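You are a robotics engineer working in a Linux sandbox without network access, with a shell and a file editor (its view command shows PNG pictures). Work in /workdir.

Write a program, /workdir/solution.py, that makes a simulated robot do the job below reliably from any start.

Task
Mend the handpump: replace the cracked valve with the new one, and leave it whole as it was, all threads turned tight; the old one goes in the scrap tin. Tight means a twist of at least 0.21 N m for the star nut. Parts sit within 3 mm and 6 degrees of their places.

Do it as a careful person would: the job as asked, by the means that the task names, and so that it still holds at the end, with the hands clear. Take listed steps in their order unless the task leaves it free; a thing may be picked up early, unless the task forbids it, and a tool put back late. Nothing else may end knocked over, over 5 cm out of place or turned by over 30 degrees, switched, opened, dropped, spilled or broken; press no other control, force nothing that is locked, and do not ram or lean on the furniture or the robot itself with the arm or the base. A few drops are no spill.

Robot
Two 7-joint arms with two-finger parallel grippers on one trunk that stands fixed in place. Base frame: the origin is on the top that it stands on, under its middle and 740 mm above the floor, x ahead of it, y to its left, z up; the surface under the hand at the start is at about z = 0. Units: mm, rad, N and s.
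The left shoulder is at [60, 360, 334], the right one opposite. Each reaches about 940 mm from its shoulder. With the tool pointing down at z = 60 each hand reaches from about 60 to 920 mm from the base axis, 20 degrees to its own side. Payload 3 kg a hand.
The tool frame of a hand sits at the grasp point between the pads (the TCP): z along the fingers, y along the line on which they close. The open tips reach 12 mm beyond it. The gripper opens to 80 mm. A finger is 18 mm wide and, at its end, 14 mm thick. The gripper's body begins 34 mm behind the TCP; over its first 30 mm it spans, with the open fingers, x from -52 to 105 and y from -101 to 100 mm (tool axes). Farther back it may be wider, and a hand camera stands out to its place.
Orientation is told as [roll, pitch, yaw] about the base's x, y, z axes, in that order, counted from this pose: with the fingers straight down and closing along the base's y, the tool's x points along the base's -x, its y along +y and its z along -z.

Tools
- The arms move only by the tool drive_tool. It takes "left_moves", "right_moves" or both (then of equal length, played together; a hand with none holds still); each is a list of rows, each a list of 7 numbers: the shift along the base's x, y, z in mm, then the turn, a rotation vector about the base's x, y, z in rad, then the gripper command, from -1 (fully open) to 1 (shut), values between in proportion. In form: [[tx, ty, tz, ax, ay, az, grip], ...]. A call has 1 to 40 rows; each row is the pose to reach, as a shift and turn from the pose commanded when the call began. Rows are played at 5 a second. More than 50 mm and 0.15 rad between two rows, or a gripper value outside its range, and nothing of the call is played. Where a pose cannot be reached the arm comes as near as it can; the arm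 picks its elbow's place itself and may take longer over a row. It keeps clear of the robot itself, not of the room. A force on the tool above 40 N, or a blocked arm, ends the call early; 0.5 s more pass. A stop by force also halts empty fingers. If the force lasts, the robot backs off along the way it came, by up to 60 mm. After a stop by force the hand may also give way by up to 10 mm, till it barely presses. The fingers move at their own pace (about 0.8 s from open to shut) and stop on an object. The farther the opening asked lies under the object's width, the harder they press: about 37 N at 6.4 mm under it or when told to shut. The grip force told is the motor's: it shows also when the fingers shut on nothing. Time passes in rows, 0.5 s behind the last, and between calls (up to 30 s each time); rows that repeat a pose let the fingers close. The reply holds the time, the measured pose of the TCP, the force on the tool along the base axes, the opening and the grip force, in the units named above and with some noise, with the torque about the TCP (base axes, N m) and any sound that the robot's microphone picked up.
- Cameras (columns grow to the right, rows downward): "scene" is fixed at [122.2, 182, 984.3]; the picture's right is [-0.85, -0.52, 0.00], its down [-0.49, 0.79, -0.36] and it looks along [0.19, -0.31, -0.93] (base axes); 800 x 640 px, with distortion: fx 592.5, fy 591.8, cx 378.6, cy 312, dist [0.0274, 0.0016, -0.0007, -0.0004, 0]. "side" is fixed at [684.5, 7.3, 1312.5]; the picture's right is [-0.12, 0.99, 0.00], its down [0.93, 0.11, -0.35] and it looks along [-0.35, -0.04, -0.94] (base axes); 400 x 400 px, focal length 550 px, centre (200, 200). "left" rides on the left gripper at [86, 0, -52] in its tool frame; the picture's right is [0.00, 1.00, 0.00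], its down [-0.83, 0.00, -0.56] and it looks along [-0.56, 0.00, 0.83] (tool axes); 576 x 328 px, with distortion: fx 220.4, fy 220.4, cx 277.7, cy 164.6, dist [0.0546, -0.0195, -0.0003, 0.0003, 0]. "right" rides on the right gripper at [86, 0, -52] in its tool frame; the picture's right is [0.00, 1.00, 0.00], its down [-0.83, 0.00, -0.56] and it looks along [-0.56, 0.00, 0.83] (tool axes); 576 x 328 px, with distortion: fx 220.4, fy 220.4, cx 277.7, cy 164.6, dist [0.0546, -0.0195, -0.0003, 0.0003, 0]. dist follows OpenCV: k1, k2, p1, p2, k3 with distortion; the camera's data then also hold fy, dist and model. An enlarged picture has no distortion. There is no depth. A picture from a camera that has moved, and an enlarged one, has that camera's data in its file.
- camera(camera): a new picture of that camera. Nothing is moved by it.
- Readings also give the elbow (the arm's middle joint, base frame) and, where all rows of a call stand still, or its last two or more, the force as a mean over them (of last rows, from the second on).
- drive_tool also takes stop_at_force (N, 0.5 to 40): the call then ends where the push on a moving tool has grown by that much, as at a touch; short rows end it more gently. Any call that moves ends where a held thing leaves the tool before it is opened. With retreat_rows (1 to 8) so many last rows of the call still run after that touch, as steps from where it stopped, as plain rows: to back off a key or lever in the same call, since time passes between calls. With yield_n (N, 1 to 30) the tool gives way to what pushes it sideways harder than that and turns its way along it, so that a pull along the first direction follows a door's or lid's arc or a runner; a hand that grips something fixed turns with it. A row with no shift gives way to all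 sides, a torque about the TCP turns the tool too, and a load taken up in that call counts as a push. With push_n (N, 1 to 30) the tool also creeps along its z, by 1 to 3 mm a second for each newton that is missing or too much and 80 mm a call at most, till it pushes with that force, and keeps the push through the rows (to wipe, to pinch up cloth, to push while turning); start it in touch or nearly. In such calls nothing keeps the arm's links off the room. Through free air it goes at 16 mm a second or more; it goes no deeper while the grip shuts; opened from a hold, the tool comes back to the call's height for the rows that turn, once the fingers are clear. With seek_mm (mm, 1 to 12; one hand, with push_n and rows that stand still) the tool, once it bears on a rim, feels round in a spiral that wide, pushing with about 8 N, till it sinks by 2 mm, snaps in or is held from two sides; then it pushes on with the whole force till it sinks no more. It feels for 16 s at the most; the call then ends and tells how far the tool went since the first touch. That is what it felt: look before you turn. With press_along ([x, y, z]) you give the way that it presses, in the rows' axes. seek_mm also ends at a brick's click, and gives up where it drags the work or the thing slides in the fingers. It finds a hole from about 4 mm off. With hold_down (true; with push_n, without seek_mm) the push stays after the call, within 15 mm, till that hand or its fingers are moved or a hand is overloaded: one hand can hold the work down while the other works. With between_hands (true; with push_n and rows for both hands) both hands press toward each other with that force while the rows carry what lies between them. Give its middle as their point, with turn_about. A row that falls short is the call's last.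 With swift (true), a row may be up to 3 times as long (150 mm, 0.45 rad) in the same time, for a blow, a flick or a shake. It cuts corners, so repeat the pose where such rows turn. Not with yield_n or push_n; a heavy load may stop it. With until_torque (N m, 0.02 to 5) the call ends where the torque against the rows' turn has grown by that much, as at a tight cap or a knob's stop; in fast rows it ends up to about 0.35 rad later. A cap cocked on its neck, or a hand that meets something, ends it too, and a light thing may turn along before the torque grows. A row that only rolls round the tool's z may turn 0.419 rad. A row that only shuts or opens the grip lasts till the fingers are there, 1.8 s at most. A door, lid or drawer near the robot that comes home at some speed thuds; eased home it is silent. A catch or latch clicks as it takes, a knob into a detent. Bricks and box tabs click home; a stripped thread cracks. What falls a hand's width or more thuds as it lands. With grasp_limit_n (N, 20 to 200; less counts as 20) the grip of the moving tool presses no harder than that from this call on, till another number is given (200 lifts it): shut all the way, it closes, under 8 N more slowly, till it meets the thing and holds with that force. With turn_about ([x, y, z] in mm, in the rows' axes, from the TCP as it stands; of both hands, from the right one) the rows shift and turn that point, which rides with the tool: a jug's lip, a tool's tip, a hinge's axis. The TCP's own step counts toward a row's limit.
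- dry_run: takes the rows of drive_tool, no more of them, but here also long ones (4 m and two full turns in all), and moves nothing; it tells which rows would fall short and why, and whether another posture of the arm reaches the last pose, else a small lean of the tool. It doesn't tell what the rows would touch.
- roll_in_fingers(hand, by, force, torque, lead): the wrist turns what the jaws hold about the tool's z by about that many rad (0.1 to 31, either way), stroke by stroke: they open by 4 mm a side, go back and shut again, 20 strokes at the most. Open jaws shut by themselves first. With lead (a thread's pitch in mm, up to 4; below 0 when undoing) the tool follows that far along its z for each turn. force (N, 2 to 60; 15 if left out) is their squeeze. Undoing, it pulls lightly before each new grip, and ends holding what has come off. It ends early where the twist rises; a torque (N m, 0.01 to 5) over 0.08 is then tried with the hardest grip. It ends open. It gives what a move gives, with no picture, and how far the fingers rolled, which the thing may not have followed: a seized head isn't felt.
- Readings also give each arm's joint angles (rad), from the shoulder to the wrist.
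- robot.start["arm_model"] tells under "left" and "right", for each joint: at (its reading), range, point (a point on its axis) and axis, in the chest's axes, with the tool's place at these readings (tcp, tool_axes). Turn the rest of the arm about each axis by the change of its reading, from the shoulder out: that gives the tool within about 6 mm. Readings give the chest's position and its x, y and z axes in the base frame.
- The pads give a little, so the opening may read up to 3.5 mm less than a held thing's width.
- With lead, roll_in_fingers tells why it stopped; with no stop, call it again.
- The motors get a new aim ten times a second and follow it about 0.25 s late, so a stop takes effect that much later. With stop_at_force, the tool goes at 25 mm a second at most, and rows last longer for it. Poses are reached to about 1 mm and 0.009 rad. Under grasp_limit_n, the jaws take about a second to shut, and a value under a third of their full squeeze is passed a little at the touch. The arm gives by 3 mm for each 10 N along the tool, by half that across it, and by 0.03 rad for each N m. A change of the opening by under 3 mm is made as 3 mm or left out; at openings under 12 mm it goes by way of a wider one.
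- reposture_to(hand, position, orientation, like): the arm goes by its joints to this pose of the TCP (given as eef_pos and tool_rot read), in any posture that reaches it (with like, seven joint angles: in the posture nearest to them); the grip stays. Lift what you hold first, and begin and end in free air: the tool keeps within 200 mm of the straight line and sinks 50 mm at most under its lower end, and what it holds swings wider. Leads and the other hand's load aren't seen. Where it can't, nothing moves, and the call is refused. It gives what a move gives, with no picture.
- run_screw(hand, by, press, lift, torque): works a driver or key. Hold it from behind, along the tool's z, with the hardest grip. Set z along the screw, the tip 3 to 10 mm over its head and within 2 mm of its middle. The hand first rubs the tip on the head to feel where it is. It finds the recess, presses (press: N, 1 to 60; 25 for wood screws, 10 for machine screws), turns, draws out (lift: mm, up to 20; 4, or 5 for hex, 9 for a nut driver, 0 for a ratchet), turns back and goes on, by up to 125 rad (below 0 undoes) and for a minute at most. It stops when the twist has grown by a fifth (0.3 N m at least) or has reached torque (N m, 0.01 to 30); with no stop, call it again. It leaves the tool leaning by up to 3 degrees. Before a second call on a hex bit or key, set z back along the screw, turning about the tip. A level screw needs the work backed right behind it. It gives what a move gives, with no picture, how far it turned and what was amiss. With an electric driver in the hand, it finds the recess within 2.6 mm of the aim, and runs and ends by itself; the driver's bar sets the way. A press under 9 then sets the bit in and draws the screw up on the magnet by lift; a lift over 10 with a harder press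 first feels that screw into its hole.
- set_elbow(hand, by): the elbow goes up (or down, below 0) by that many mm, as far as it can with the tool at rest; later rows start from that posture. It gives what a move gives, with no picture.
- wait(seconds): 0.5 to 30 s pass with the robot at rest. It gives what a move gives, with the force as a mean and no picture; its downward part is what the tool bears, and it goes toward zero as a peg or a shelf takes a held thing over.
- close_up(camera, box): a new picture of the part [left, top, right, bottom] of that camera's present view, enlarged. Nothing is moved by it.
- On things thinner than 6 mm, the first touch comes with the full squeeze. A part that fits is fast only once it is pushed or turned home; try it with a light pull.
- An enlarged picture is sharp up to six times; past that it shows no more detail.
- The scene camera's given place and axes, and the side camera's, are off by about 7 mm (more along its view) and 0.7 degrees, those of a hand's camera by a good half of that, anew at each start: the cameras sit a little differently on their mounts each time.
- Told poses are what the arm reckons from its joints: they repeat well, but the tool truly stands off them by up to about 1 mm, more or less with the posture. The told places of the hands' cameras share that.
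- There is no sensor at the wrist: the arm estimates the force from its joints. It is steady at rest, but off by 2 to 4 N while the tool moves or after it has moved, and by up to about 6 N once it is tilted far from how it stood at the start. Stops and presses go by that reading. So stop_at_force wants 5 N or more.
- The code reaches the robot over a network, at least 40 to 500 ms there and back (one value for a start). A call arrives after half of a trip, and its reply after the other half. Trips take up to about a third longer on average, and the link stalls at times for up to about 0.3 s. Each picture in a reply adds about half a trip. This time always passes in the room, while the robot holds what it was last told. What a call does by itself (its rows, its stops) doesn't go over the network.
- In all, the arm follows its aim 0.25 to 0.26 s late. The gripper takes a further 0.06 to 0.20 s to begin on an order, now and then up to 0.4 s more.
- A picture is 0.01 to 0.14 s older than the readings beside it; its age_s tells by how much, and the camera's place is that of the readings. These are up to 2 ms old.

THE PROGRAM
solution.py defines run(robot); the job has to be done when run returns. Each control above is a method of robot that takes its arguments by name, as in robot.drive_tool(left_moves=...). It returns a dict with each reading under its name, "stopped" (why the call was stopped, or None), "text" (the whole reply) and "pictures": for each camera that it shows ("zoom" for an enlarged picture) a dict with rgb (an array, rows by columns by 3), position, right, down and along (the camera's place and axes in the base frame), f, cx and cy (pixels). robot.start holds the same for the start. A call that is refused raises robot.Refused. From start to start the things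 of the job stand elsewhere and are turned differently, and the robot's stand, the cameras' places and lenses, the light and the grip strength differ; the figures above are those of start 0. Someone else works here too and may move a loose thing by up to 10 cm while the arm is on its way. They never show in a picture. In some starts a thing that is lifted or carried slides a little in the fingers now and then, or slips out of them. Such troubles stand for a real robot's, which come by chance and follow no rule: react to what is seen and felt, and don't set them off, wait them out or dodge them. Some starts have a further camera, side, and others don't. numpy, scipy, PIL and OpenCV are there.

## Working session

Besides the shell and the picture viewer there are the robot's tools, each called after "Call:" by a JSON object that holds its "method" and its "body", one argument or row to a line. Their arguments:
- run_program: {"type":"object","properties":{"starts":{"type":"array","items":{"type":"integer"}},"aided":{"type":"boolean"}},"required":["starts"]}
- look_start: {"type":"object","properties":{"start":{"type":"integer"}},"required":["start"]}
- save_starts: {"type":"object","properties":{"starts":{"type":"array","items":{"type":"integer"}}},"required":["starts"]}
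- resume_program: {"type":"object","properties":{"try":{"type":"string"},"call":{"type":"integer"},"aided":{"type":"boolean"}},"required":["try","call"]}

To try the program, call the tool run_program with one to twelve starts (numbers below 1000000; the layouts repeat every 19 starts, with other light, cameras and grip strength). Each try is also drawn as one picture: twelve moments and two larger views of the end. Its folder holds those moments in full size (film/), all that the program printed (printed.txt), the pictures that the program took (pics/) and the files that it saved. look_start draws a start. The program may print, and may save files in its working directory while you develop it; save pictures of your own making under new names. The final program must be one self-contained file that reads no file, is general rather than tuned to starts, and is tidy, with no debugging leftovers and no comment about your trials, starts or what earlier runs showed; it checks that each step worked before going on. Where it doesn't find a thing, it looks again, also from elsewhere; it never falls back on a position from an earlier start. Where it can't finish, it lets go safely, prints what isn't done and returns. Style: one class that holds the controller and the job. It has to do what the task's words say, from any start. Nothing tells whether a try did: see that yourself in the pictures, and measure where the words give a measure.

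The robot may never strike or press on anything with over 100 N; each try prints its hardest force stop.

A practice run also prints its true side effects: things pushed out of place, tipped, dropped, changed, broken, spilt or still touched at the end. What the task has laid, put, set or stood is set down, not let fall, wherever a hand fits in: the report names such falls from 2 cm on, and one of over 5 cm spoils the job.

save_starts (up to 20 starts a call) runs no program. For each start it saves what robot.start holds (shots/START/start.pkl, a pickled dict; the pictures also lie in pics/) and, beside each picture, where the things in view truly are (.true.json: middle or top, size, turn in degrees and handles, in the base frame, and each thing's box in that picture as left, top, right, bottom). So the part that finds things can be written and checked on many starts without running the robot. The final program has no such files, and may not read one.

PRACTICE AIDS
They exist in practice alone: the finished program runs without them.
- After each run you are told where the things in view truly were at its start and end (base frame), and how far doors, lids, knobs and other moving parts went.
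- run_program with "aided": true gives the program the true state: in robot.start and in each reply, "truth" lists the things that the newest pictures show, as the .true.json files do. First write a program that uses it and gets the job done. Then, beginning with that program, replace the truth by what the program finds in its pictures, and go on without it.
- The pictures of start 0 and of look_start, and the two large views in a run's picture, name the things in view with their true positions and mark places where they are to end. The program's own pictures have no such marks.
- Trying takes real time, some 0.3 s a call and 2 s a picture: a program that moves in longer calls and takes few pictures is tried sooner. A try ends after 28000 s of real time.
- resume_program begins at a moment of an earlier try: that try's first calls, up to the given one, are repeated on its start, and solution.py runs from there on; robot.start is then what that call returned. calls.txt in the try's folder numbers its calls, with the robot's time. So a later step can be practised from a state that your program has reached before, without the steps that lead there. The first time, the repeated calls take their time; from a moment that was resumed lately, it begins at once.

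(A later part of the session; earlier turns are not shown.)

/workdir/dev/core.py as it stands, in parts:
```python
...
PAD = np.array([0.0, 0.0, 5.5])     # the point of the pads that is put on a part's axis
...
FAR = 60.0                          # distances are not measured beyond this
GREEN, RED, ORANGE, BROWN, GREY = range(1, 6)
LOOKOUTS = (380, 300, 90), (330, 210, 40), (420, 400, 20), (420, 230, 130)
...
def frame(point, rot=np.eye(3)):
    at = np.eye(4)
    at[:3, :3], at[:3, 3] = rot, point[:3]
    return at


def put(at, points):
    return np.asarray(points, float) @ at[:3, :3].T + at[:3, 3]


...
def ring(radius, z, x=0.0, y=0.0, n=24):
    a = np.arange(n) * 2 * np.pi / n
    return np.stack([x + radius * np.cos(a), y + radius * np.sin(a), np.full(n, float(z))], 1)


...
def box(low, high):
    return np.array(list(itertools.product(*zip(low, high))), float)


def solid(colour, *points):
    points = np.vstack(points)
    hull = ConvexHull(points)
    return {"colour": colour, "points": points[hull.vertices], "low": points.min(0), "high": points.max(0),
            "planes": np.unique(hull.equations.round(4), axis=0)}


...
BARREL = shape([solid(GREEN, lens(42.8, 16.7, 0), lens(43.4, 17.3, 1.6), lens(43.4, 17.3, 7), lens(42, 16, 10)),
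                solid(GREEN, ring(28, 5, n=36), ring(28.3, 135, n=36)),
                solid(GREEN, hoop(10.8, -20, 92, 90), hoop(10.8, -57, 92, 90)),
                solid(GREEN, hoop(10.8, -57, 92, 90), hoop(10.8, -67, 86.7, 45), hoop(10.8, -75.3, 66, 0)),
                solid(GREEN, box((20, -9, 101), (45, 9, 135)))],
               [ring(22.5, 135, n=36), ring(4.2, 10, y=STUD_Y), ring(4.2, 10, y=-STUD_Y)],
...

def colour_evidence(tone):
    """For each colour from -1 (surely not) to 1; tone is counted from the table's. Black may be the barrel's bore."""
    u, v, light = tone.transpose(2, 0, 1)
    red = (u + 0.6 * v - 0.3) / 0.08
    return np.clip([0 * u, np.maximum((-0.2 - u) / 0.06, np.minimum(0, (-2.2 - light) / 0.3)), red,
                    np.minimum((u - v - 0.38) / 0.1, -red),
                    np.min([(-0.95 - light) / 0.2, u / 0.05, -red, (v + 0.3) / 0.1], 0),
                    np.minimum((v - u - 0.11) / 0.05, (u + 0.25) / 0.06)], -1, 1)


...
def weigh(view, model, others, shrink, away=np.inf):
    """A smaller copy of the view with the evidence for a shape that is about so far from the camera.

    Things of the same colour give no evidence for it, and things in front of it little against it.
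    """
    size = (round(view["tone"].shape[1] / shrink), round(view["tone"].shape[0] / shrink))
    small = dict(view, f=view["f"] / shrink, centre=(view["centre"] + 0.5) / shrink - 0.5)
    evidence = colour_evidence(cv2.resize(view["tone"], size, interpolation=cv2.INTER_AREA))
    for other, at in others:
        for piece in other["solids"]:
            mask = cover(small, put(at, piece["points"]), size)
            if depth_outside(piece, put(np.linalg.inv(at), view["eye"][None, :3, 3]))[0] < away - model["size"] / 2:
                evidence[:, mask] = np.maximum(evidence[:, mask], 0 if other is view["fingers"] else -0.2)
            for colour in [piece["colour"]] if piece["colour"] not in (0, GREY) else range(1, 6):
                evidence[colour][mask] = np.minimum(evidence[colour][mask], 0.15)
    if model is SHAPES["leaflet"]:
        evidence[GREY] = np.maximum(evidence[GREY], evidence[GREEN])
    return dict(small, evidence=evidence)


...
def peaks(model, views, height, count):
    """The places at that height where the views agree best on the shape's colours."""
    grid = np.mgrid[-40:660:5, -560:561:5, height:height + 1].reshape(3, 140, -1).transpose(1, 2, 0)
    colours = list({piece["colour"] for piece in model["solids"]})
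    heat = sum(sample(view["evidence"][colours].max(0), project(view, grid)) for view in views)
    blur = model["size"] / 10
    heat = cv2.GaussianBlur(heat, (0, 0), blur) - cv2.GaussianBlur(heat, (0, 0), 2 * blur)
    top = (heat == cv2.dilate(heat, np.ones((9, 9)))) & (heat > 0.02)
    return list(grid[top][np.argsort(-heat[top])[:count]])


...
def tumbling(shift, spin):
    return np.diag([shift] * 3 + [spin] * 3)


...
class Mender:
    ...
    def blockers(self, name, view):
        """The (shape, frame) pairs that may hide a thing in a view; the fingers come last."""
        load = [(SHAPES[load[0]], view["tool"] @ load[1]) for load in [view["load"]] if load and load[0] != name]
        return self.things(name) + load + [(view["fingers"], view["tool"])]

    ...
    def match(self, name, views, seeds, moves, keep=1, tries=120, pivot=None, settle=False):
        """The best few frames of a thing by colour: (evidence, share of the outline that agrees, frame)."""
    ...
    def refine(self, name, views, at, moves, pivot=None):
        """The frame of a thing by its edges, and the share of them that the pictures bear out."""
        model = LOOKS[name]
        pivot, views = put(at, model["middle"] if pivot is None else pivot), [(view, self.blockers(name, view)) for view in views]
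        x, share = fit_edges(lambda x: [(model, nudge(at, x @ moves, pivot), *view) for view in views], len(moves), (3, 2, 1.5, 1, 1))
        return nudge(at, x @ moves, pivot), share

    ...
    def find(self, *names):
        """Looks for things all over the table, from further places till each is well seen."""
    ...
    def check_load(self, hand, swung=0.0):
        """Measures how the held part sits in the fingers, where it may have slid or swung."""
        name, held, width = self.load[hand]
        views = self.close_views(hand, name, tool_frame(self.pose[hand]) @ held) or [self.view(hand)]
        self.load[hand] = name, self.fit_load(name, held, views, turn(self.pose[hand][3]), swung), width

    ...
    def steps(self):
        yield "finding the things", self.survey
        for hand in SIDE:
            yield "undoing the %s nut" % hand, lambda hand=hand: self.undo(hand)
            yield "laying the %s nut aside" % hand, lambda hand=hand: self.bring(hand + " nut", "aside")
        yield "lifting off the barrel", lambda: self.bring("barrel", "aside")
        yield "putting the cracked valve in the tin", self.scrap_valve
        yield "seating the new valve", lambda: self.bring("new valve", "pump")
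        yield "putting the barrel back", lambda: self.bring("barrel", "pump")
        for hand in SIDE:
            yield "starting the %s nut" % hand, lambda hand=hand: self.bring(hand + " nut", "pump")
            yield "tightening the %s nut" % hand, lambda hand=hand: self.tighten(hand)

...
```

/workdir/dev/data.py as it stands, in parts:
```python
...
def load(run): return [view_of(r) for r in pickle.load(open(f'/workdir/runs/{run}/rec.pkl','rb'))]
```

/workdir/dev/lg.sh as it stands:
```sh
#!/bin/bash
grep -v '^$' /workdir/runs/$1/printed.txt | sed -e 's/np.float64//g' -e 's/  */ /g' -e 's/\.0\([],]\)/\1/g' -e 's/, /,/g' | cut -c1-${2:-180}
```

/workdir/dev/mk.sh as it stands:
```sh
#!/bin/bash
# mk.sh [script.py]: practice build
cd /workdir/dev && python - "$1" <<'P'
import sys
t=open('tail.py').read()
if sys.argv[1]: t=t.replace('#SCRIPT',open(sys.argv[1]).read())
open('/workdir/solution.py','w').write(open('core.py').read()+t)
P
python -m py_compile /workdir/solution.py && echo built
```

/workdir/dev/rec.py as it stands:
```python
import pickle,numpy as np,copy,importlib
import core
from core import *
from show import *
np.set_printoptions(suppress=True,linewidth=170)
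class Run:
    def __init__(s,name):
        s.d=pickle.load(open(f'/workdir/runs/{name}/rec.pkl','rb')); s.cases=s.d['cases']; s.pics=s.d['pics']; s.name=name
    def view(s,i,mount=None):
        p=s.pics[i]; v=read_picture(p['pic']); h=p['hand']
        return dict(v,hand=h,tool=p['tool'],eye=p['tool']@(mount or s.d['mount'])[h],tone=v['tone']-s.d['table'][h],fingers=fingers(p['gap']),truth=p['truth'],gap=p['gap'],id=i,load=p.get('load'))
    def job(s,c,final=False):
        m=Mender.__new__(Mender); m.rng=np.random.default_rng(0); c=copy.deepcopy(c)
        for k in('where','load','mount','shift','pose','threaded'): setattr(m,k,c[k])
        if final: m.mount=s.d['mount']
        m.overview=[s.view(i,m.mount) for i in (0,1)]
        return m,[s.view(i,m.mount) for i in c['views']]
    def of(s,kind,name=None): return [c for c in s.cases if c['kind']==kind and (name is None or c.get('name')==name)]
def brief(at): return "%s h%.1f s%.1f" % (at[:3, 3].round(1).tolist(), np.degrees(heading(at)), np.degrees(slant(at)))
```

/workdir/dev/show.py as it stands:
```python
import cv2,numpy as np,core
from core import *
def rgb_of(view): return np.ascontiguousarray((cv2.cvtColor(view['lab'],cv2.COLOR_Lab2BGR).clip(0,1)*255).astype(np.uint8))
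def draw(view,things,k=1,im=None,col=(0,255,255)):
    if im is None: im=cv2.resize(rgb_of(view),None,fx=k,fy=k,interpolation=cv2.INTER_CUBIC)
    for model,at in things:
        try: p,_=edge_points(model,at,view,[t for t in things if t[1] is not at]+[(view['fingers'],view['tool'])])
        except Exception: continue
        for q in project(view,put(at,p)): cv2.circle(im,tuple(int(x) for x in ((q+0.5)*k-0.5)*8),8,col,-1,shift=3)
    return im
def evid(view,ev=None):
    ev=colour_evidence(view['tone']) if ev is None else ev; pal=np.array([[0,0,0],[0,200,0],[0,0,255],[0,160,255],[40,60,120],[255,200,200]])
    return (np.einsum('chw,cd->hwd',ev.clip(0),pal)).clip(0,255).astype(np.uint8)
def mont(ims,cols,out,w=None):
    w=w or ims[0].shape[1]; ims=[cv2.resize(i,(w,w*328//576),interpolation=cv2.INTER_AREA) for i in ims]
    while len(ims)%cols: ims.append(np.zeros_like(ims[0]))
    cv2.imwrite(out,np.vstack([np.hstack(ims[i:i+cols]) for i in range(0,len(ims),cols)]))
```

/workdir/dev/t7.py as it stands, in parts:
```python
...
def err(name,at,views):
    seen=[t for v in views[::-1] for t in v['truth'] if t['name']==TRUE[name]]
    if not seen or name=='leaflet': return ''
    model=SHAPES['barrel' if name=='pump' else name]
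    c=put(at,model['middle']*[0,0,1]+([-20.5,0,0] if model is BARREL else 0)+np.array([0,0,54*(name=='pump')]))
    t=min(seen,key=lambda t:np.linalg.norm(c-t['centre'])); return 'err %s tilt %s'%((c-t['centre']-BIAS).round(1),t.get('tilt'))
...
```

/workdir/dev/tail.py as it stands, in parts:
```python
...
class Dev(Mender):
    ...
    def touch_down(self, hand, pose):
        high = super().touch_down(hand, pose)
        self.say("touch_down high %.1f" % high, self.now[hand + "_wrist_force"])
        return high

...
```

```bash
cd /workdir/dev && cat > t8.py <<'P'
from rec import *
ims=[]
R=Run('017_start2')
for k in (21,26,27):
    c=R.cases[k]; m,vs=R.job(c); v=vs[0]; h=c['hand']
    m.close_views=lambda *a:vs; m.check_load(h,*c['args'])
    im=draw(v,[(BARREL,v['tool']@c['load'][h][1])],col=(0,0,255))
    ims.append(draw(v,[(BARREL,v['tool']@m.load[h][1])],im=im))
    print(v['gap'],c['pose'][h],[t for t in v['truth'] if t['name']=='pump barrel'])
c=R.cases[25]; m,vs=R.job(c); v=vs[-1]; ims.append(draw(v,[(BARREL,c['out'][1])]))
mont(ims,2,'/tmp/a.png',w=720)
P
python t8.py
```

```text
55.9 [277.30410932  50.80404601 203.50318331   3.13920551   0.        ] [{'name': 'pump barrel', 'centre': [259.0, 49.0, 139.0], 'size': [178.0, 131.0, 135.0], 'yaw': -90.0, 'tilt': 0, 'foot_top_z': [72.0, 207.0]}]
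54.0 [281.83061681  67.63209744 288.44139064   2.35020046   0.        ] [{'name': 'pump barrel', 'centre': [264.0, 67.0, 236.0], 'size': [178.0, 131.0, 135.0], 'yaw': -91.0, 'tilt': 6, 'foot_top_z': [157.0, 315.0]}]
54.0 [392.70998445 319.65445157 133.40557493   2.27233484   0.17291767] [{'name': 'pump barrel', 'centre': [368.0, 325.0, 83.0], 'size': [178.0, 131.0, 135.0], 'yaw': -95.0, 'tilt': 3, 'foot_top_z': [9.0, 157.0]}]
```

View /tmp/a.png

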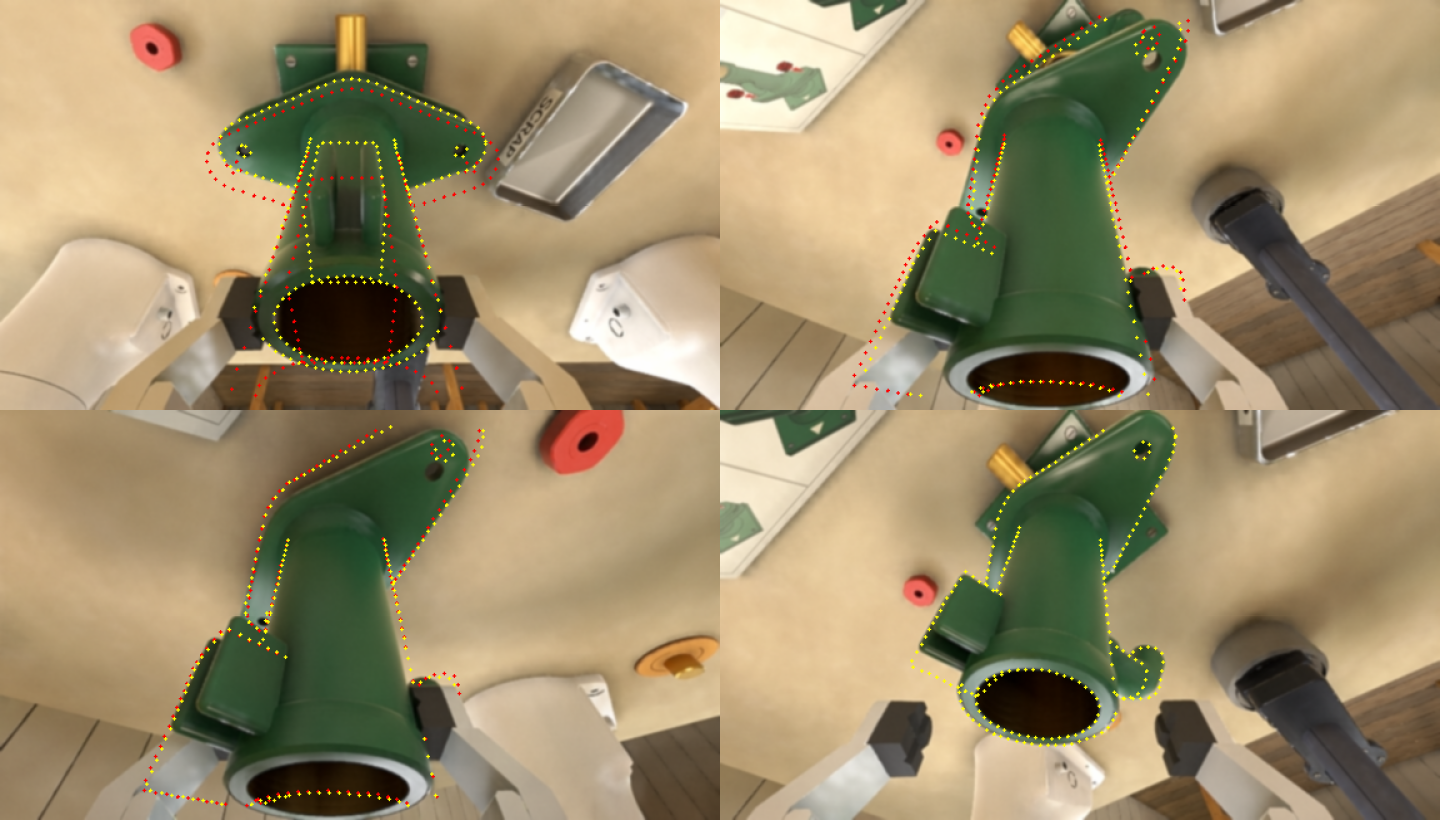

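```bash
cd /workdir/dev && cat > t8.py <<'P'
from rec import *
import t7,time
ims=[]
R=Run('017_start2')
for k in (26,27):
    c=R.cases[k]; m,vs=R.job(c); v=vs[0]; h=c['hand']
    held=c['load'][h][1]; at=v['tool']@held; pivot=put(np.linalg.inv(held),PAD)
    for tries,keep in ((240,1),(240,3),(600,1)):
        t=time.time()
        moves=tumbling(7,0.15)
        f=m.match('barrel',vs,[frame([0,0,-d])@at for d in (0,8,16,30)],moves,keep=keep,tries=tries,pivot=pivot)
        r=[m.refine('barrel',vs,a,moves,pivot) for _,_,a in f]
        print(k,tries,keep,[(round(x[0],2),round(x[1],2),round(s,2),t7.err('barrel',a,vs)) for x,(a,s) in zip(f,r)],time.time()-t)
    best=max(r,key=lambda x:x[1])[0]
    ims.append(draw(v,[(BARREL,best)],im=draw(v,[(BARREL,f[0][2])],col=(0,0,255))))
    w=weigh(v,BARREL,m.blockers('barrel',v),1,100); ims.append(evid(v,w['evidence']))
mont(ims,2,'/tmp/a.png',w=600)
P
python t8.py
```

```text
26 240 1 [(np.float64(0.59), np.float32(0.87), np.float64(0.34), 'err [ -0.6   2.2 -19.5] tilt 6')] 0.18093228340148926
26 240 3 [(np.float64(0.6), np.float32(0.88), np.float64(0.38), 'err [ -3.4   2.3 -21. ] tilt 6'), (np.float64(0.59), np.float32(0.87), np.float64(0.42), 'err [ -1.3   4.4 -21.4] tilt 6'), (np.float64(0.59), np.float32(0.79), np.float64(0.44), 'err [ -0.8   1.  -11.8] tilt 6')] 0.3608725070953369
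26 600 1 [(np.float64(0.6), np.float32(0.84), np.float64(0.41), 'err [ -0.8   1.6 -17.3] tilt 6')] 0.39108967781066895
27 240 1 [(np.float64(1.22), np.float32(0.91), np.float64(0.39), 'err [ -5.3   3.4 -15.1] tilt 3')] 0.17610478401184082
27 240 3 [(np.float64(1.22), np.float32(0.9), np.float64(0.46), 'err [ -1.8   3.6 -11.3] tilt 3'), (np.float64(1.19), np.float32(0.89), np.float64(0.43), 'err [ -6.    4.5 -17.2] tilt 3'), (np.float64(1.19), np.float32(0.85), np.float64(0.43), 'err [ -1.7   3.2 -10.9] tilt 3')] 0.35509371757507324
27 600 1 [(np.float64(1.23), np.float32(0.91), np.float64(0.34), 'err [ -3.7   5.3 -13.3] tilt 3')] 0.402956485748291
```

View /tmp/a.png

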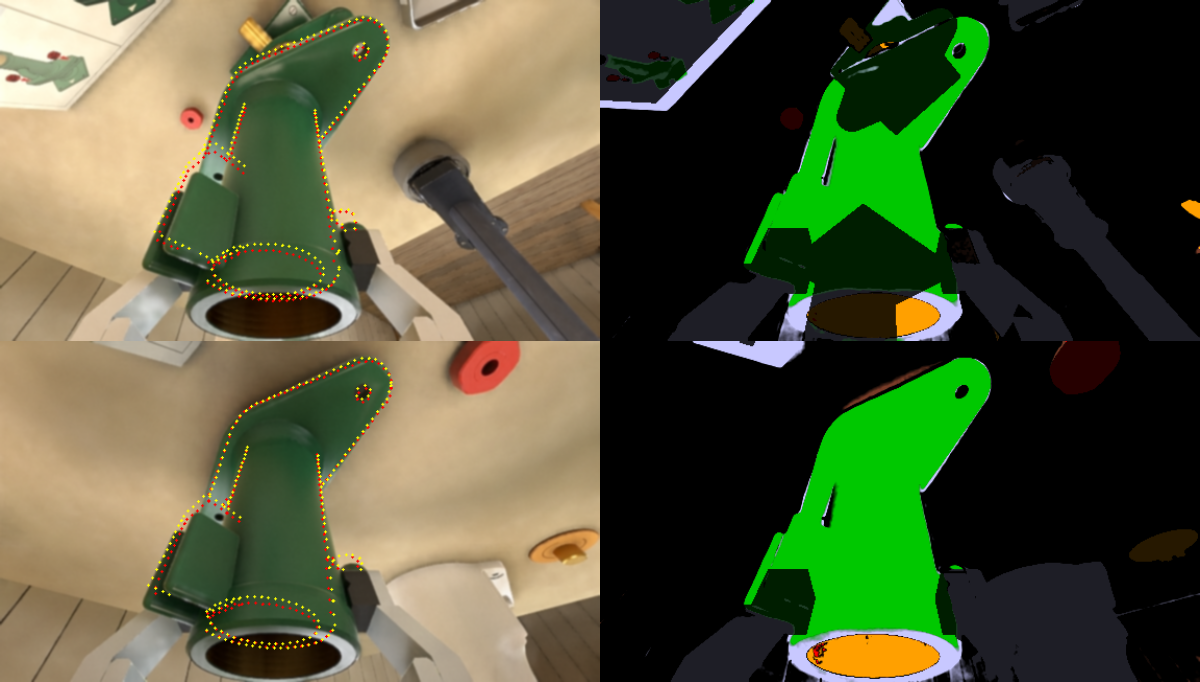

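```bash
cd /workdir/dev && python - <<'P'
s=open('core.py').read()
def rep(a,b,n=1):
    global s
    assert s.count(a)==n,(a,s.count(a))
    s=s.replace(a,b)
rep("GREEN, RED, ORANGE, BROWN, GREY = range(1, 6)","GREEN, RED, ORANGE, BROWN, GREY, ANY = range(1, 7)")
rep('''                solid(GREEN, box((20, -9, 101), (45, 9, 135)))],''','''                solid(GREEN, box((20, -9, 101), (45, 9, 135))),
                solid(ANY, ring(28.3, 135, n=36), ring(28.3, 135.1, n=36))],''')
rep('''np.minimum((v - u - 0.11) / 0.05, (u + 0.25) / 0.06)], -1, 1)''','''np.minimum((v - u - 0.11) / 0.05, (u + 0.25) / 0.06), 0 * u], -1, 1)''')
rep('''if piece["colour"] not in (0, GREY) else range(1, 6):''','''if 0 < piece["colour"] < GREY else range(GREEN, ANY):''')
rep('''colours = list({piece["colour"] for piece in model["solids"]})''','''colours = list({piece["colour"] for piece in model["solids"]} - {ANY})''')
open('core.py','w').write(s)
s=open('show.py').read()
s=s.replace("[255,200,200]])","[255,200,200],[0,0,0]])")
open('show.py','w').write(s)
P
(OMP_NUM_THREADS=1 python t7.py "load:barrel,confirm:barrel,rough:barrel,exact:barrel,rough:pump,exact:pump" 9 017_start2 017_start0 > /tmp/o1 &  OMP_NUM_THREADS=1 python t7.py "load:barrel,confirm:barrel,rough:pump,exact:pump" 2 017_start9 017_start11 > /tmp/o2; wait); cat /tmp/o1 /tmp/o2 | sed -e 's/  */ /g' -e 's/\[[-0-9., ]*\] h/h/g' -e 's/ a0\.[0-9]*//g' -e 's/\([0-9]\) s0\.\([0-9][0-9]\)/\1 .\2/g' | cut -c1-150
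```

```text
start2 2 rough pump h0.8 s0.0 err [-0.3 0.1 -0.5] tilt 0 h-0.2 s0.0 err [ 0.6 0.4 -0.5] tilt 0 3.6s
start2 3 exact pump 2 h-0.5 s0.0 0.51 err [ 0.5 -2.5 -0.5] tilt 0 0.2s
start2 19 confirm barrel True h-0.2 s0.0 err [-0.7 -0.1 -0. ] tilt 0 .75 s0.47 0.1s
start2 20 confirm barrel True h-0.1 s0.0 err [-1. -0.1 -0.6] tilt 0 .76 s0.47 0.2s
start2 21 load barrel h-0.1 s0.8 err [-1. 0.2 -0.4] tilt 0 .36 s0.79 .50 s0.64 0.3s
start2 22 rough barrel h6.0 s6.4 err [-1.1 -2.3 -1.3] tilt 9 h30.8 s7.0 err [-14.7 -90.2 -48.9] tilt 9 8.4s
start2 23 exact barrel 2 h6.1 s9.2 0.76 err [-0.1 0.2 -1. ] tilt 9 3.8s
start2 24 confirm barrel True h6.3 s9.3 err [-0.2 -0.3 -0.1] tilt 9 .82 s0.45 0.1s
start2 25 confirm barrel True h6.5 s9.3 err [ 0. -0.2 -0.2] tilt 9 .80 s0.80 0.2s
start2 26 load barrel h-0.7 s6.3 err [-0.2 -0.4 -1.2] tilt 6 .32 s0.58 .37 s0.72 0.4s
start2 27 load barrel h-4.2 s5.2 err [ 0.9 -1.1 4.8] tilt 3 .35 s0.31 .37 s0.63 .43 s0.63 0.6s
start2 28 confirm barrel True h-4.3 s0.0 err [-0.2 0.4 -0.5] tilt 0 .81 s0.82 0.2s
start0 2 rough pump h0.8 s0.0 err [-3.1 0.6 -0.5] tilt 0 h-175.7 s0.0 err [34.3 3.5 -0.5] tilt 0 4.1s
start0 3 exact pump 2 h0.6 s0.0 0.7 err [-2. 1.3 -0.5] tilt 0 0.2s
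start0 19 confirm barrel True h-0.5 s0.0 err [-1.2 0.6 -0.3] tilt 0 .65 s0.54 0.1s
start0 20 confirm barrel True h-0.4 s0.0 err [-0.9 0.6 -0.5] tilt 0 .66 s0.53 0.2s
start0 21 load barrel h-0.6 s0.4 err [-0.2 0.6 -0.2] tilt 0 .74 s0.73 .75 s0.70 0.3s
start0 22 load barrel h-0.3 s0.7 err [-0.6 0.6 0.1] tilt 0 .78 s0.60 .78 s0.75 0.3s
start0 23 confirm barrel True h0.5 s0.0 err [-1.4 0.7 -0.5] tilt 0 .76 s0.76 0.2s
start0 35 confirm barrel True h0.5 s0.0 err [-1.6 0.7 -0.5] tilt 0 .76 s0.76 0.1s
start0 36 confirm barrel True h0.5 s0.0 err [-1.4 0.7 -0.5] tilt 0 .77 s0.77 0.2s
start0 37 load barrel h0.2 s0.8 err [-1.3 0.6 0.4] tilt 0 .73 s0.64 .79 s0.72 0.3s
start0 38 load barrel h0.0 s0.5 err [-1.1 -0.1 0.6] tilt 0 .73 s0.69 .74 s0.68 0.3s
start0 39 confirm barrel True h-1.0 s0.0 err [-2.1 0.3 -0.2] tilt 0 .71 s0.52 0.2s
start9 2 rough pump h0.2 s0.0 err [-3.2 -3.6 -0.5] tilt 0 h0.8 s0.0 err [-3.2 -4. -0.5] tilt 0 3.4s
start9 3 exact pump 2 h0.7 s0.0 0.75 err [-2.4 -2.7 -0.5] tilt 0 0.2s
start9 19 confirm barrel True h0.0 s0.0 err [ 0.9 -0.1 1.1] tilt 0 .75 s0.49 0.1s
start9 20 confirm barrel True h0.0 s0.0 err [-1.2 -0. 0.1] tilt 0 .74 s0.47 0.2s
start9 21 load barrel h-0.0 s0.4 err [-2. 0. 0.2] tilt 0 .81 s0.66 .76 s0.78 0.3s
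start9 22 load barrel h0.2 s0.4 err [-1.8 -0.2 0.6] tilt 0 .79 s0.79 .82 s0.79 0.3s
start11 2 rough pump h0.4 s0.0 err [-1.5 0. -0.5] tilt 0 h0.5 s0.0 err [-0. 0.9 -0.5] tilt 0 3.5s
start11 3 exact pump 2 h0.1 s0.0 0.69 err [ 0.9 1.7 -0.5] tilt 0 0.2s
start11 19 confirm barrel True h-0.3 s0.0 err [-1.3 0.1 -0.4] tilt 0 .71 s0.57 0.1s
start11 20 confirm barrel True h-0.4 s0.0 err [-1.2 0.1 -0.4] tilt 0 .74 s0.62 0.2s
start11 21 load barrel h0.0 s0.3 err [-0.4 0.4 0.4] tilt 0 .84 s0.75 .83 s0.87 0.4s
start11 22 load barrel h-0.1 s0.7 err [0.4 0.4 0.4] tilt 0 .85 s0.72 .84 s0.84 0.4s
```

```bash
cd /workdir/dev && python - <<'P'
s=open('core.py').read()
def rep(a,b,n=1):
    global s
    assert s.count(a)==n,(a,s.count(a))
    s=s.replace(a,b)
rep('''np.minimum((v - u - 0.11) / 0.05, (u + 0.25) / 0.06), 0 * u], -1, 1)''','''np.minimum((v - u - 0.11) / 0.05, (u + 0.25) / 0.06), np.maximum(0, (-1.5 - light) / 0.3)], -1, 1)''')
s=s.replace("ANY","BORE")
open('core.py','w').write(s)
P
(OMP_NUM_THREADS=1 python t7.py "load:barrel,confirm:barrel,rough:barrel,exact:barrel,rough:pump,exact:pump" 9 017_start2 > /tmp/o1 &  OMP_NUM_THREADS=1 python t7.py "load:barrel,confirm:barrel,rough:pump,exact:pump" 1 017_start9 017_start11 017_start0 > /tmp/o2; wait); cat /tmp/o1 /tmp/o2 | sed -e 's/  */ /g' -e 's/\[[-0-9., ]*\] h/h/g' -e 's/ a0\.[0-9]*//g' -e 's/\([0-9]\) s0\.\([0-9][0-9]\)/\1 .\2/g' | cut -c1-150
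```

```text
start2 2 rough pump h0.8 s0.0 err [-0.3 0.1 -0.5] tilt 0 h-0.2 s0.0 err [ 0.6 0.4 -0.5] tilt 0 3.5s
start2 3 exact pump 2 h-0.5 s0.0 0.51 err [ 0.5 -2.5 -0.5] tilt 0 0.2s
start2 19 confirm barrel True h-0.2 s0.0 err [-1. -0. -0.5] tilt 0 .75 s0.78 0.1s
start2 20 confirm barrel True h-0.2 s0.0 err [-1.3 -0.1 -0.9] tilt 0 .76 s0.77 0.2s
start2 21 load barrel h-0.1 s0.8 err [0.1 0.3 0.2] tilt 0 .36 s0.80 .50 s0.79 0.3s
start2 22 rough barrel h4.9 s6.3 err [-1.7 -1.6 -3.2] tilt 9 h37.1 s0.7 err [ 4.4 4.6 -1.9] tilt 9 7.5s
start2 23 exact barrel 2 h6.1 s9.2 0.76 err [-0.1 0.2 -1. ] tilt 9 3.6s
start2 24 confirm barrel True h6.3 s9.3 err [-0.2 -0.3 -0.1] tilt 9 .82 s0.47 0.1s
start2 25 confirm barrel True h6.5 s9.3 err [ 0. -0.2 -0.2] tilt 9 .80 s0.46 0.2s
start2 26 load barrel h-0.1 s6.4 err [-0.2 -0.5 0.6] tilt 6 .32 s0.59 .37 s0.83 0.4s
start2 27 load barrel h-4.6 s4.1 err [0.5 0.3 1.4] tilt 3 .35 s0.32 .37 s0.76 0.4s
start2 28 confirm barrel True h-4.3 s0.0 err [-0.2 0.4 -0.5] tilt 0 .81 s0.82 0.2s
start9 2 rough pump h0.2 s0.0 err [-3.2 -3.6 -0.5] tilt 0 h0.8 s0.0 err [-3.2 -4. -0.5] tilt 0 3.3s
start9 3 exact pump 2 h0.7 s0.0 0.75 err [-2.4 -2.7 -0.5] tilt 0 0.2s
start9 19 confirm barrel True h0.0 s0.0 err [ 0.9 -0.1 1.1] tilt 0 .75 s0.75 0.1s
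start9 21 load barrel h-0.0 s0.4 err [-2.2 0. 0.2] tilt 0 .81 s0.82 .76 s0.80 0.3s
start11 2 rough pump h0.4 s0.0 err [-1.5 0.2 -0.5] tilt 0 h0.5 s0.0 err [-0. 0.9 -0.5] tilt 0 3.3s
start11 3 exact pump 2 h0.1 s0.0 0.69 err [ 0.9 1.7 -0.5] tilt 0 0.2s
start11 19 confirm barrel True h-0.3 s0.0 err [-1.3 0.1 -0.4] tilt 0 .71 s0.58 0.1s
start11 21 load barrel h0.0 s0.3 err [-0.4 0.4 0.4] tilt 0 .84 s0.75 .83 s0.87 0.3s
start0 2 rough pump h0.8 s0.0 err [-3.1 0.6 -0.5] tilt 0 h-179.2 s0.0 err [36.3 0.4 -0.5] tilt 0 3.4s
start0 3 exact pump 2 h0.6 s0.0 0.7 err [-2. 1.3 -0.5] tilt 0 0.2s
start0 19 confirm barrel True h-0.5 s0.0 err [-1.2 0.6 -0.3] tilt 0 .65 s0.54 0.1s
start0 21 load barrel h-0.6 s0.4 err [-0.2 0.6 -0.2] tilt 0 .74 s0.73 .75 s0.70 0.3s
```

```bash
cd /workdir/dev && cat > sm.py <<'P'
# sm.py RUNPREFIX: notable lines of each try
import sys,glob,re
for d in sorted(sum((glob.glob(f'/workdir/runs/{p}*') for p in sys.argv[1:]),[]),key=lambda s:(s.split('/')[-1][:3],int(s.split('start')[-1]))):
    L=[l for l in open(d+'/printed.txt').read().split('\n') if l.strip()]
    out=[];dry=0;found=False;last=None;rep=0
    for l in L:
        l=re.sub(r' +',' ',l.replace('np.float64','')); k=None
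        n=re.match(r' ?#(\d+)',l); n='#'+n.group(1) if n else ''
        if 'finding the things' in l and 'Done' in l: found=True
        if ' dry:' in l: dry+=1
        elif re.search('Trouble|Stopped|FAILED|Error|While clearing',l): k=l[l.find('Trouble') if 'Trouble' in l else 0:][:130]
        elif 'confirm' in l and 'False' in l: k=l[:60]+l[l.find('err'):][:25]
        elif 'exact' in l and (found or float(re.search(r'share ([\d.]+)',l).group(1))<0.5): k=l[:140]
        elif ' load ' in l:
            mv=[float(x) for x in re.search(r'moved \[([^\]]*)\]',l).group(1).split()]; sh=max(float(x) for x in re.findall(r'\[([\d., ]+)\]',l[l.find('moved'):])[-1].split(',')) if re.search(r'\] \[[\d., ]+\]',l) else 0
            sh=max(eval(re.search(r'\] (\[[\d., ]+\])',l).group(1)))
            if max(map(abs,mv))>2.5 or sh<0.6: k='%s slide %s %s sh %.2f %s'%(n,l.split(' load ')[1].split(' [')[0],mv,sh,re.search(r' s[\d.]+',l).group(0))
        elif 'touch_down high' in l and abs(float(l.split('high ')[1].split()[0]))>2.5: k=n+' high '+l.split('high ')[1].split()[0]
        elif 'feel_in' in l: k=n+' feel'+l.split('feel_in')[1].split('time')[0]
        elif ' stop: ' in l and 'touch' not in l and 'it sank' not in l: k=l[:150]
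        elif ' | ' in l and 'stop' not in l and re.match(r'-?\d',l):
            t=[float(p.split()[0])-float(p.split()[1]) for p in l.split(' | ')[:-1]]; k='tw(%d) '%len(t)+' '.join('%.2f'%x for x in t[-3:])+(' '+l[l.find('Stopped'):][:100] if 'Stopped' in l else '')
        if k:
            if k==last: rep+=1
            else: out.append(k.strip())
            last=k
    print('==',d.split('/')[-1],'dry',dry,'done',sum(l.count('Done:') for l in L),L[-1][-12:],'|',' ; '.join(out[:40]))
P
python sm.py 017 | cut -c1-900; ./mk.sh
```

```text
== 017_start0 dry 0 done 13 419 t950 end | #201 slide old valve [0.0, -4.0, -5.3] sh 0.88  s0.1 ; #277 high 4.9 ; #282 high 4.9 ; #283 feel high -0.1 [-0.8 0.3] ; tw(9) 0.11 0.01 0.44 ; tw(12) 0.31 0.23 0.71
== 017_start2 dry 965 done 7 223 t551 end | #185 slide barrel [1.1, 0.3, -20.2] sh 0.83  s0.2 ; #187 t441 right stop: stopped in row 4 (right hand): the force on the tool passed its limit at 44 | F [-1.8, -3.5, -4.9] | [] ; Trouble: the right hand was stopped on its way. ; #189 t443 right stop: stopped in row 3 (right hand): the force on the tool passed its limit at 40 | F [-2.0, -2.5, -7.3] | [] ; Trouble: the right hand was stopped on its way. ; #191 t444 right stop: stopped in row 2 (right hand): the force on the tool passed its limit at 55 | F [-2.0, -1.7, -5.5] | [] ; Trouble: the right hand was stopped on its way. ; #193 t446 right stop: stopped in row 2 (right hand): the force on the tool passed its limit at 50 | F [-2.6, -1.2, -5.5] | [] ; Trouble: the right hand was stopped on its way. ; #195 t447 right stop: stopped in row 2 (right hand): the force on the tool passed its limit 
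== 017_start9 dry 0 done 13 15 t1064 end | #208 slide old valve [0.1, -2.7, -6.7] sh 0.91  s0.1 ; tw(8) 0.05 0.25 0.54 ; #344 high 4.7 ; tw(11) 0.03 0.11 0.36
== 017_start11 dry 0 done 13 12 t1020 end | #201 slide old valve [0.1, -2.1, -3.3] sh 0.91  s0.3 ; #277 high 6.6 ; #281 high 6.7 ; #282 feel high 0.4 [-1.5 1.1] ; tw(8) -0.02 -0.12 0.36 ; tw(11) 0.10 0.33 0.53
built
```

Call:
{"method": "run_program", "body": {
  "starts": [2,1,3,4,5,6,7,8,12,13,14,15],
  "aided": true
}}

```text
start 2: the program ran to its end; ended at 632 s after 328 calls; force stops 0; side effects: pump barrel is still touched; picture: runs/019_start2/film.png
truly, at the start (base frame, mm): new valve middle [43.0, 207.0, 11.0], turned -123.0 degrees; pump barrel middle [259.0, 50.0, 122.0], turned -90.0 degrees; star nut middle [278.0, 122.0, 72.0], turned -90.0 degrees; star nut middle [278.0, -22.0, 72.0], turned -90.0 degrees; pump scrap top [250.0, -150.0, 4.0], turned 158.0 degrees; leaflet middle [527.0, 95.0, 133.0], turned -100.0 degrees; scrap tin middle [250.0, -150.0, 15.0], turned 158.0 degrees; clay pot middle [578.0, -510.0, 43.0], turned -90.0 degrees
truly, at the end (base frame, mm): new valve middle [43.0, 207.0, 11.0], turned -123.0 degrees; pump barrel middle [216.0, 357.0, 57.0], turned -100.0 degrees; star nut middle [347.0, 203.0, 8.0], turned -79.0 degrees; star nut middle [393.0, -261.0, 8.0], turned 46.0 degrees; cracked valve middle [278.0, 50.0, 61.0], turned -90.0 degrees; pump scrap top [250.0, -150.0, 4.0], turned 158.0 degrees; clay pot middle [578.0, -510.0, 43.0], turned -90.0 degrees; twine spool middle [598.0, 590.0, 36.0], turned -90.0 degrees

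start 1: the program ran to its end; ended at 1033 s after 450 calls; force stops 0; side effects: none; picture: runs/019_start1/film.png
truly, at the start (base frame, mm): new valve middle [275.0, 189.0, 11.0], turned 95.0 degrees; pump barrel middle [258.0, 50.0, 122.0], turned -90.0 degrees; star nut middle [278.0, 122.0, 72.0], turned -90.0 degrees; star nut middle [278.0, -22.0, 72.0], turned -90.0 degrees; cracked valve middle [278.0, 50.0, 61.0], turned -90.0 degrees; pump scrap top [251.0, -158.0, 4.0], turned -3.0 degrees; leaflet middle [542.0, -10.0, 133.0], turned -85.0 degrees; twine spool middle [598.0, 590.0, 36.0], turned -90.0 degrees; scrap tin middle [251.0, -158.0, 15.0], turned -3.0 degrees
truly, at the end (base frame, mm): new valve middle [279.0, 49.0, 61.0], turned 89.0 degrees; pump barrel middle [258.0, 50.0, 122.0], turned -90.0 degrees; star nut middle [278.0, 122.0, 72.0], turned -85.0 degrees; star nut middle [278.0, -22.0, 72.0], turned -115.0 degrees; cracked valve middle [249.0, -156.0, 15.0], turned -90.0 degrees; pump scrap top [251.0, -158.0, 4.0], turned -3.0 degrees; clay pot middle [578.0, -510.0, 43.0], turned -90.0 degrees; twine spool middle [598.0, 590.0, 36.0], turned -90.0 degrees

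start 3: the program ran to its end; ended at 1021 s after 443 calls; force stops 0; side effects: none; picture: runs/019_start3/film.png
truly, at the start (base frame, mm): new valve middle [209.0, 155.0, 11.0], turned 101.0 degrees; pump barrel middle [358.0, 100.0, 122.0], turned -90.0 degrees; star nut middle [378.0, 172.0, 72.0], turned -90.0 degrees; star nut middle [378.0, 28.0, 72.0], turned -90.0 degrees; cracked valve middle [378.0, 100.0, 61.0], turned -90.0 degrees; pump scrap top [373.0, -108.0, 4.0], turned 34.0 degrees; leaflet middle [655.0, -31.0, 133.0], turned -95.0 degrees; scrap tin middle [373.0, -108.0, 15.0], turned 34.0 degrees; twine spool middle [698.0, 640.0, 36.0], turned -90.0 degrees
truly, at the end (base frame, mm): new valve middle [379.0, 100.0, 61.0], turned 105.0 degrees; pump barrel middle [359.0, 101.0, 122.0], turned -90.0 degrees; star nut middle [378.0, 172.0, 72.0], turned -103.0 degrees; star nut middle [378.0, 28.0, 72.0], turned -59.0 degrees; cracked valve middle [371.0, -108.0, 15.0], turned -90.0 degrees; pump scrap top [373.0, -108.0, 4.0], turned 34.0 degrees; clay pot middle [678.0, -460.0, 43.0], turned -90.0 degrees; twine spool middle [698.0, 640.0, 36.0], turned -90.0 degrees

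start 4: the program ran to its end; ended at 484 s after 206 calls; force stops 0; side effects: none; picture: runs/019_start4/film.png
truly, at the start (base frame, mm): new valve middle [152.0, 251.0, 11.0], turned 152.0 degrees; pump barrel middle [358.0, 50.0, 122.0], turned -90.0 degrees; star nut middle [378.0, 122.0, 72.0], turned -90.0 degrees; star nut middle [378.0, -22.0, 72.0], turned -90.0 degrees; pump scrap top [348.0, -165.0, 4.0], turned -68.0 degrees; leaflet middle [617.0, 188.0, 133.0], turned -101.0 degrees; twine spool middle [698.0, 590.0, 36.0], turned -90.0 degrees
truly, at the end (base frame, mm): new valve middle [152.0, 251.0, 11.0], turned 152.0 degrees; pump barrel middle [549.0, -22.0, 64.0], turned -96.0 degrees; star nut middle [391.0, 199.0, 8.0], turned -52.0 degrees; star nut middle [511.0, -100.0, 8.0], turned -10.0 degrees; cracked valve middle [378.0, 50.0, 61.0], turned -90.0 degrees; pump scrap top [348.0, -165.0, 4.0], turned -68.0 degrees; clay pot middle [678.0, -510.0, 43.0], turned -90.0 degrees; twine spool middle [698.0, 590.0, 36.0], turned -90.0 degrees; leaflet middle [636.0, 205.0, 133.0], turned -97.0 degrees

start 5: the program ran to its end; ended at 1192 s after 454 calls; force stops 0; side effects: none; picture: runs/019_start5/film.png
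truly, at the start (base frame, mm): new valve middle [284.0, 216.0, 11.0], turned -25.0 degrees; pump barrel middle [308.0, 0.0, 122.0], turned -90.0 degrees; star nut middle [328.0, 72.0, 72.0], turned -90.0 degrees; star nut middle [328.0, -72.0, 72.0], turned -90.0 degrees; pump scrap top [379.0, -169.0, 4.0], turned -66.0 degrees; leaflet middle [578.0, -112.0, 133.0], turned -93.0 degrees; scrap tin middle [379.0, -169.0, 15.0], turned -66.0 degrees; clay pot middle [628.0, -560.0, 43.0], turned -90.0 degrees
truly, at the end (base frame, mm): new valve middle [328.0, -1.0, 61.0], turned -33.0 degrees; pump barrel middle [309.0, -1.0, 122.0], turned -90.0 degrees; star nut middle [328.0, 72.0, 72.0], turned -83.0 degrees; star nut middle [328.0, -72.0, 72.0], turned -68.0 degrees; cracked valve middle [378.0, -169.0, 15.0], turned -45.0 degrees; pump scrap top [379.0, -169.0, 4.0], turned -66.0 degrees; clay pot middle [628.0, -560.0, 43.0], turned -90.0 degrees; twine spool middle [648.0, 540.0, 36.0], turned -90.0 degrees

start 6: the program ran to its end; ended at 1118 s after 503 calls; force stops 1, the hardest at 40 N; side effects: none; picture: runs/019_start6/film.png
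truly, at the start (base frame, mm): new valve middle [195.0, 169.0, 11.0], turned 12.0 degrees; pump barrel middle [258.0, 0.0, 122.0], turned -90.0 degrees; star nut middle [278.0, 72.0, 72.0], turned -90.0 degrees; star nut middle [278.0, -72.0, 72.0], turned -90.0 degrees; cracked valve middle [278.0, 0.0, 61.0], turned -90.0 degrees; pump scrap top [268.0, -186.0, 4.0], turned 174.0 degrees; leaflet middle [490.0, -115.0, 133.0], turned -80.0 degrees; scrap tin middle [268.0, -186.0, 15.0], turned 174.0 degrees; twine spool middle [598.0, 540.0, 36.0], turned -90.0 degrees
truly, at the end (base frame, mm): new valve middle [278.0, 1.0, 61.0], turned 38.0 degrees; pump barrel middle [259.0, 1.0, 122.0], turned -90.0 degrees; star nut middle [278.0, 72.0, 72.0], turned -85.0 degrees; star nut middle [278.0, -72.0, 72.0], turned -69.0 degrees; cracked valve middle [269.0, -188.0, 15.0], turned -105.0 degrees; pump scrap top [268.0, -186.0, 4.0], turned 174.0 degrees; clay pot middle [578.0, -560.0, 43.0], turned -90.0 degrees; twine spool middle [598.0, 540.0, 36.0], turned -90.0 degrees

start 7: the program ran to its end; ended at 964 s after 424 calls; force stops 0; side effects: none; picture: runs/019_start7/film.png
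truly, at the start (base frame, mm): new valve middle [387.0, 225.0, 11.0], turned 63.0 degrees; pump barrel middle [358.0, -50.0, 122.0], turned -90.0 degrees; star nut middle [378.0, 22.0, 72.0], turned -90.0 degrees; star nut middle [378.0, -122.0, 72.0], turned -90.0 degrees; pump scrap top [276.0, -214.0, 4.0], turned 167.0 degrees; leaflet middle [603.0, -82.0, 133.0], turned -85.0 degrees; scrap tin middle [276.0, -214.0, 15.0], turned 167.0 degrees; twine spool middle [698.0, 490.0, 36.0], turned -90.0 degrees
truly, at the end (base frame, mm): new valve middle [378.0, -51.0, 61.0], turned 61.0 degrees; pump barrel middle [359.0, -50.0, 122.0], turned -90.0 degrees; star nut middle [378.0, 22.0, 72.0], turned -66.0 degrees; star nut middle [378.0, -122.0, 72.0], turned -102.0 degrees; cracked valve middle [275.0, -214.0, 15.0], turned -91.0 degrees; pump scrap top [276.0, -214.0, 4.0], turned 167.0 degrees; clay pot middle [678.0, -610.0, 43.0], turned -90.0 degrees; twine spool middle [698.0, 490.0, 36.0], turned -90.0 degrees

start 8: the program ran to its end; ended at 995 s after 437 calls; force stops 0; side effects: none; picture: runs/019_start8/film.png
truly, at the start (base frame, mm): new valve middle [247.0, 265.0, 11.0], turned 166.0 degrees; pump barrel middle [309.0, 100.0, 122.0], turned -90.0 degrees; star nut middle [328.0, 172.0, 72.0], turned -90.0 degrees; star nut middle [328.0, 28.0, 72.0], turned -90.0 degrees; cracked valve middle [328.0, 100.0, 61.0], turned -90.0 degrees; pump scrap top [302.0, -85.0, 4.0], turned -75.0 degrees; leaflet middle [576.0, 148.0, 133.0], turned -95.0 degrees; twine spool middle [648.0, 640.0, 36.0], turned -90.0 degrees
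truly, at the end (base frame, mm): new valve middle [329.0, 99.0, 61.0], turned 167.0 degrees; pump barrel middle [309.0, 100.0, 122.0], turned -90.0 degrees; star nut middle [328.0, 172.0, 72.0], turned -56.0 degrees; star nut middle [328.0, 28.0, 72.0], turned -58.0 degrees; cracked valve middle [304.0, -88.0, 15.0], turned -90.0 degrees; pump scrap top [302.0, -85.0, 4.0], turned -75.0 degrees; clay pot middle [628.0, -460.0, 43.0], turned -90.0 degrees; twine spool middle [648.0, 640.0, 36.0], turned -90.0 degrees

start 12: the program ran to its end; ended at 958 s after 420 calls; force stops 0; side effects: none; picture: runs/019_start12/film.png
truly, at the start (base frame, mm): new valve middle [382.0, -82.0, 11.0], turned -156.0 degrees; pump barrel middle [358.0, 50.0, 122.0], turned -90.0 degrees; star nut middle [378.0, 122.0, 72.0], turned -90.0 degrees; star nut middle [378.0, -22.0, 72.0], turned -90.0 degrees; cracked valve middle [378.0, 50.0, 61.0], turned -90.0 degrees; pump scrap top [244.0, -156.0, 4.0], turned -89.0 degrees; leaflet middle [591.0, -35.0, 133.0], turned -77.0 degrees; clay pot middle [678.0, -510.0, 43.0], turned -90.0 degrees; scrap tin middle [244.0, -156.0, 15.0], turned -89.0 degrees
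truly, at the end (base frame, mm): new valve middle [379.0, 50.0, 61.0], turned -150.0 degrees; pump barrel middle [359.0, 50.0, 122.0], turned -90.0 degrees; star nut middle [378.0, 122.0, 72.0], turned -76.0 degrees; star nut middle [378.0, -22.0, 72.0], turned -101.0 degrees; cracked valve middle [244.0, -155.0, 15.0], turned -94.0 degrees; pump scrap top [244.0, -156.0, 4.0], turned -89.0 degrees; clay pot middle [678.0, -510.0, 43.0], turned -90.0 degrees

start 13: the program ran to its end; ended at 973 s after 425 calls; force stops 0; side effects: none; picture: runs/019_start13/film.png
truly, at the start (base frame, mm): new valve middle [357.0, 215.0, 11.0], turned 57.0 degrees; pump barrel middle [359.0, 50.0, 122.0], turned -90.0 degrees; star nut middle [378.0, 122.0, 72.0], turned -90.0 degrees; star nut middle [378.0, -22.0, 72.0], turned -90.0 degrees; cracked valve middle [378.0, 50.0, 61.0], turned -90.0 degrees; pump scrap top [203.0, -228.0, 4.0], turned -128.0 degrees; leaflet middle [599.0, -60.0, 133.0], turned -93.0 degrees
truly, at the end (base frame, mm): new valve middle [379.0, 50.0, 61.0], turned 53.0 degrees; pump barrel middle [359.0, 50.0, 122.0], turned -90.0 degrees; star nut middle [378.0, 122.0, 72.0], turned -87.0 degrees; star nut middle [378.0, -22.0, 72.0], turned -58.0 degrees; cracked valve middle [202.0, -228.0, 15.0], turned -105.0 degrees; pump scrap top [203.0, -228.0, 4.0], turned -128.0 degrees; clay pot middle [678.0, -510.0, 43.0], turned -90.0 degrees

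start 14: the program ran to its end; ended at 1142 s after 427 calls; force stops 0; side effects: none; picture: runs/019_start14/film.png
truly, at the start (base frame, mm): new valve middle [335.0, -74.0, 11.0], turned -180.0 degrees; pump barrel middle [308.0, 50.0, 122.0], turned -90.0 degrees; star nut middle [328.0, 122.0, 72.0], turned -90.0 degrees; star nut middle [328.0, -22.0, 72.0], turned -90.0 degrees; pump scrap top [214.0, -232.0, 4.0], turned -51.0 degrees; leaflet middle [524.0, 173.0, 133.0], turned -83.0 degrees; clay pot middle [628.0, -510.0, 43.0], turned -90.0 degrees
truly, at the end (base frame, mm): new valve middle [328.0, 51.0, 61.0], turned 177.0 degrees; pump barrel middle [309.0, 50.0, 122.0], turned -90.0 degrees; star nut middle [328.0, 122.0, 72.0], turned -46.0 degrees; star nut middle [328.0, -22.0, 72.0], turned -69.0 degrees; cracked valve middle [213.0, -232.0, 15.0], turned -110.0 degrees; pump scrap top [214.0, -232.0, 4.0], turned -51.0 degrees; clay pot middle [628.0, -510.0, 43.0], turned -90.0 degrees; leaflet middle [524.0, 173.0, 133.0], turned -83.0 degrees

start 15: the program ran to its end; ended at 59 s after 34 calls; force stops 0; side effects: none; picture: runs/019_start15/film.png
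truly, at the start (base frame, mm): new valve middle [405.0, 198.0, 11.0], turned 162.0 degrees; pump barrel middle [359.0, 50.0, 122.0], turned -90.0 degrees; star nut middle [378.0, 122.0, 72.0], turned -90.0 degrees; star nut middle [378.0, -22.0, 72.0], turned -90.0 degrees; cracked valve middle [378.0, 50.0, 61.0], turned -90.0 degrees; pump scrap top [433.0, -264.0, 4.0], turned -127.0 degrees; leaflet middle [654.0, 19.0, 133.0], turned -84.0 degrees; scrap tin middle [433.0, -264.0, 15.0], turned -127.0 degrees; twine spool middle [698.0, 590.0, 36.0], turned -90.0 degrees
truly, at the end (base frame, mm): new valve middle [405.0, 198.0, 11.0], turned 162.0 degrees; pump barrel middle [359.0, 50.0, 122.0], turned -90.0 degrees; star nut middle [378.0, 122.0, 72.0], turned -90.0 degrees; star nut middle [378.0, -22.0, 72.0], turned -90.0 degrees; cracked valve middle [378.0, 50.0, 61.0], turned -90.0 degrees; pump scrap top [433.0, -264.0, 4.0], turned -127.0 degrees; clay pot middle [678.0, -510.0, 43.0], turned -90.0 degrees; scrap tin middle [433.0, -264.0, 15.0], turned -127.0 degrees
```

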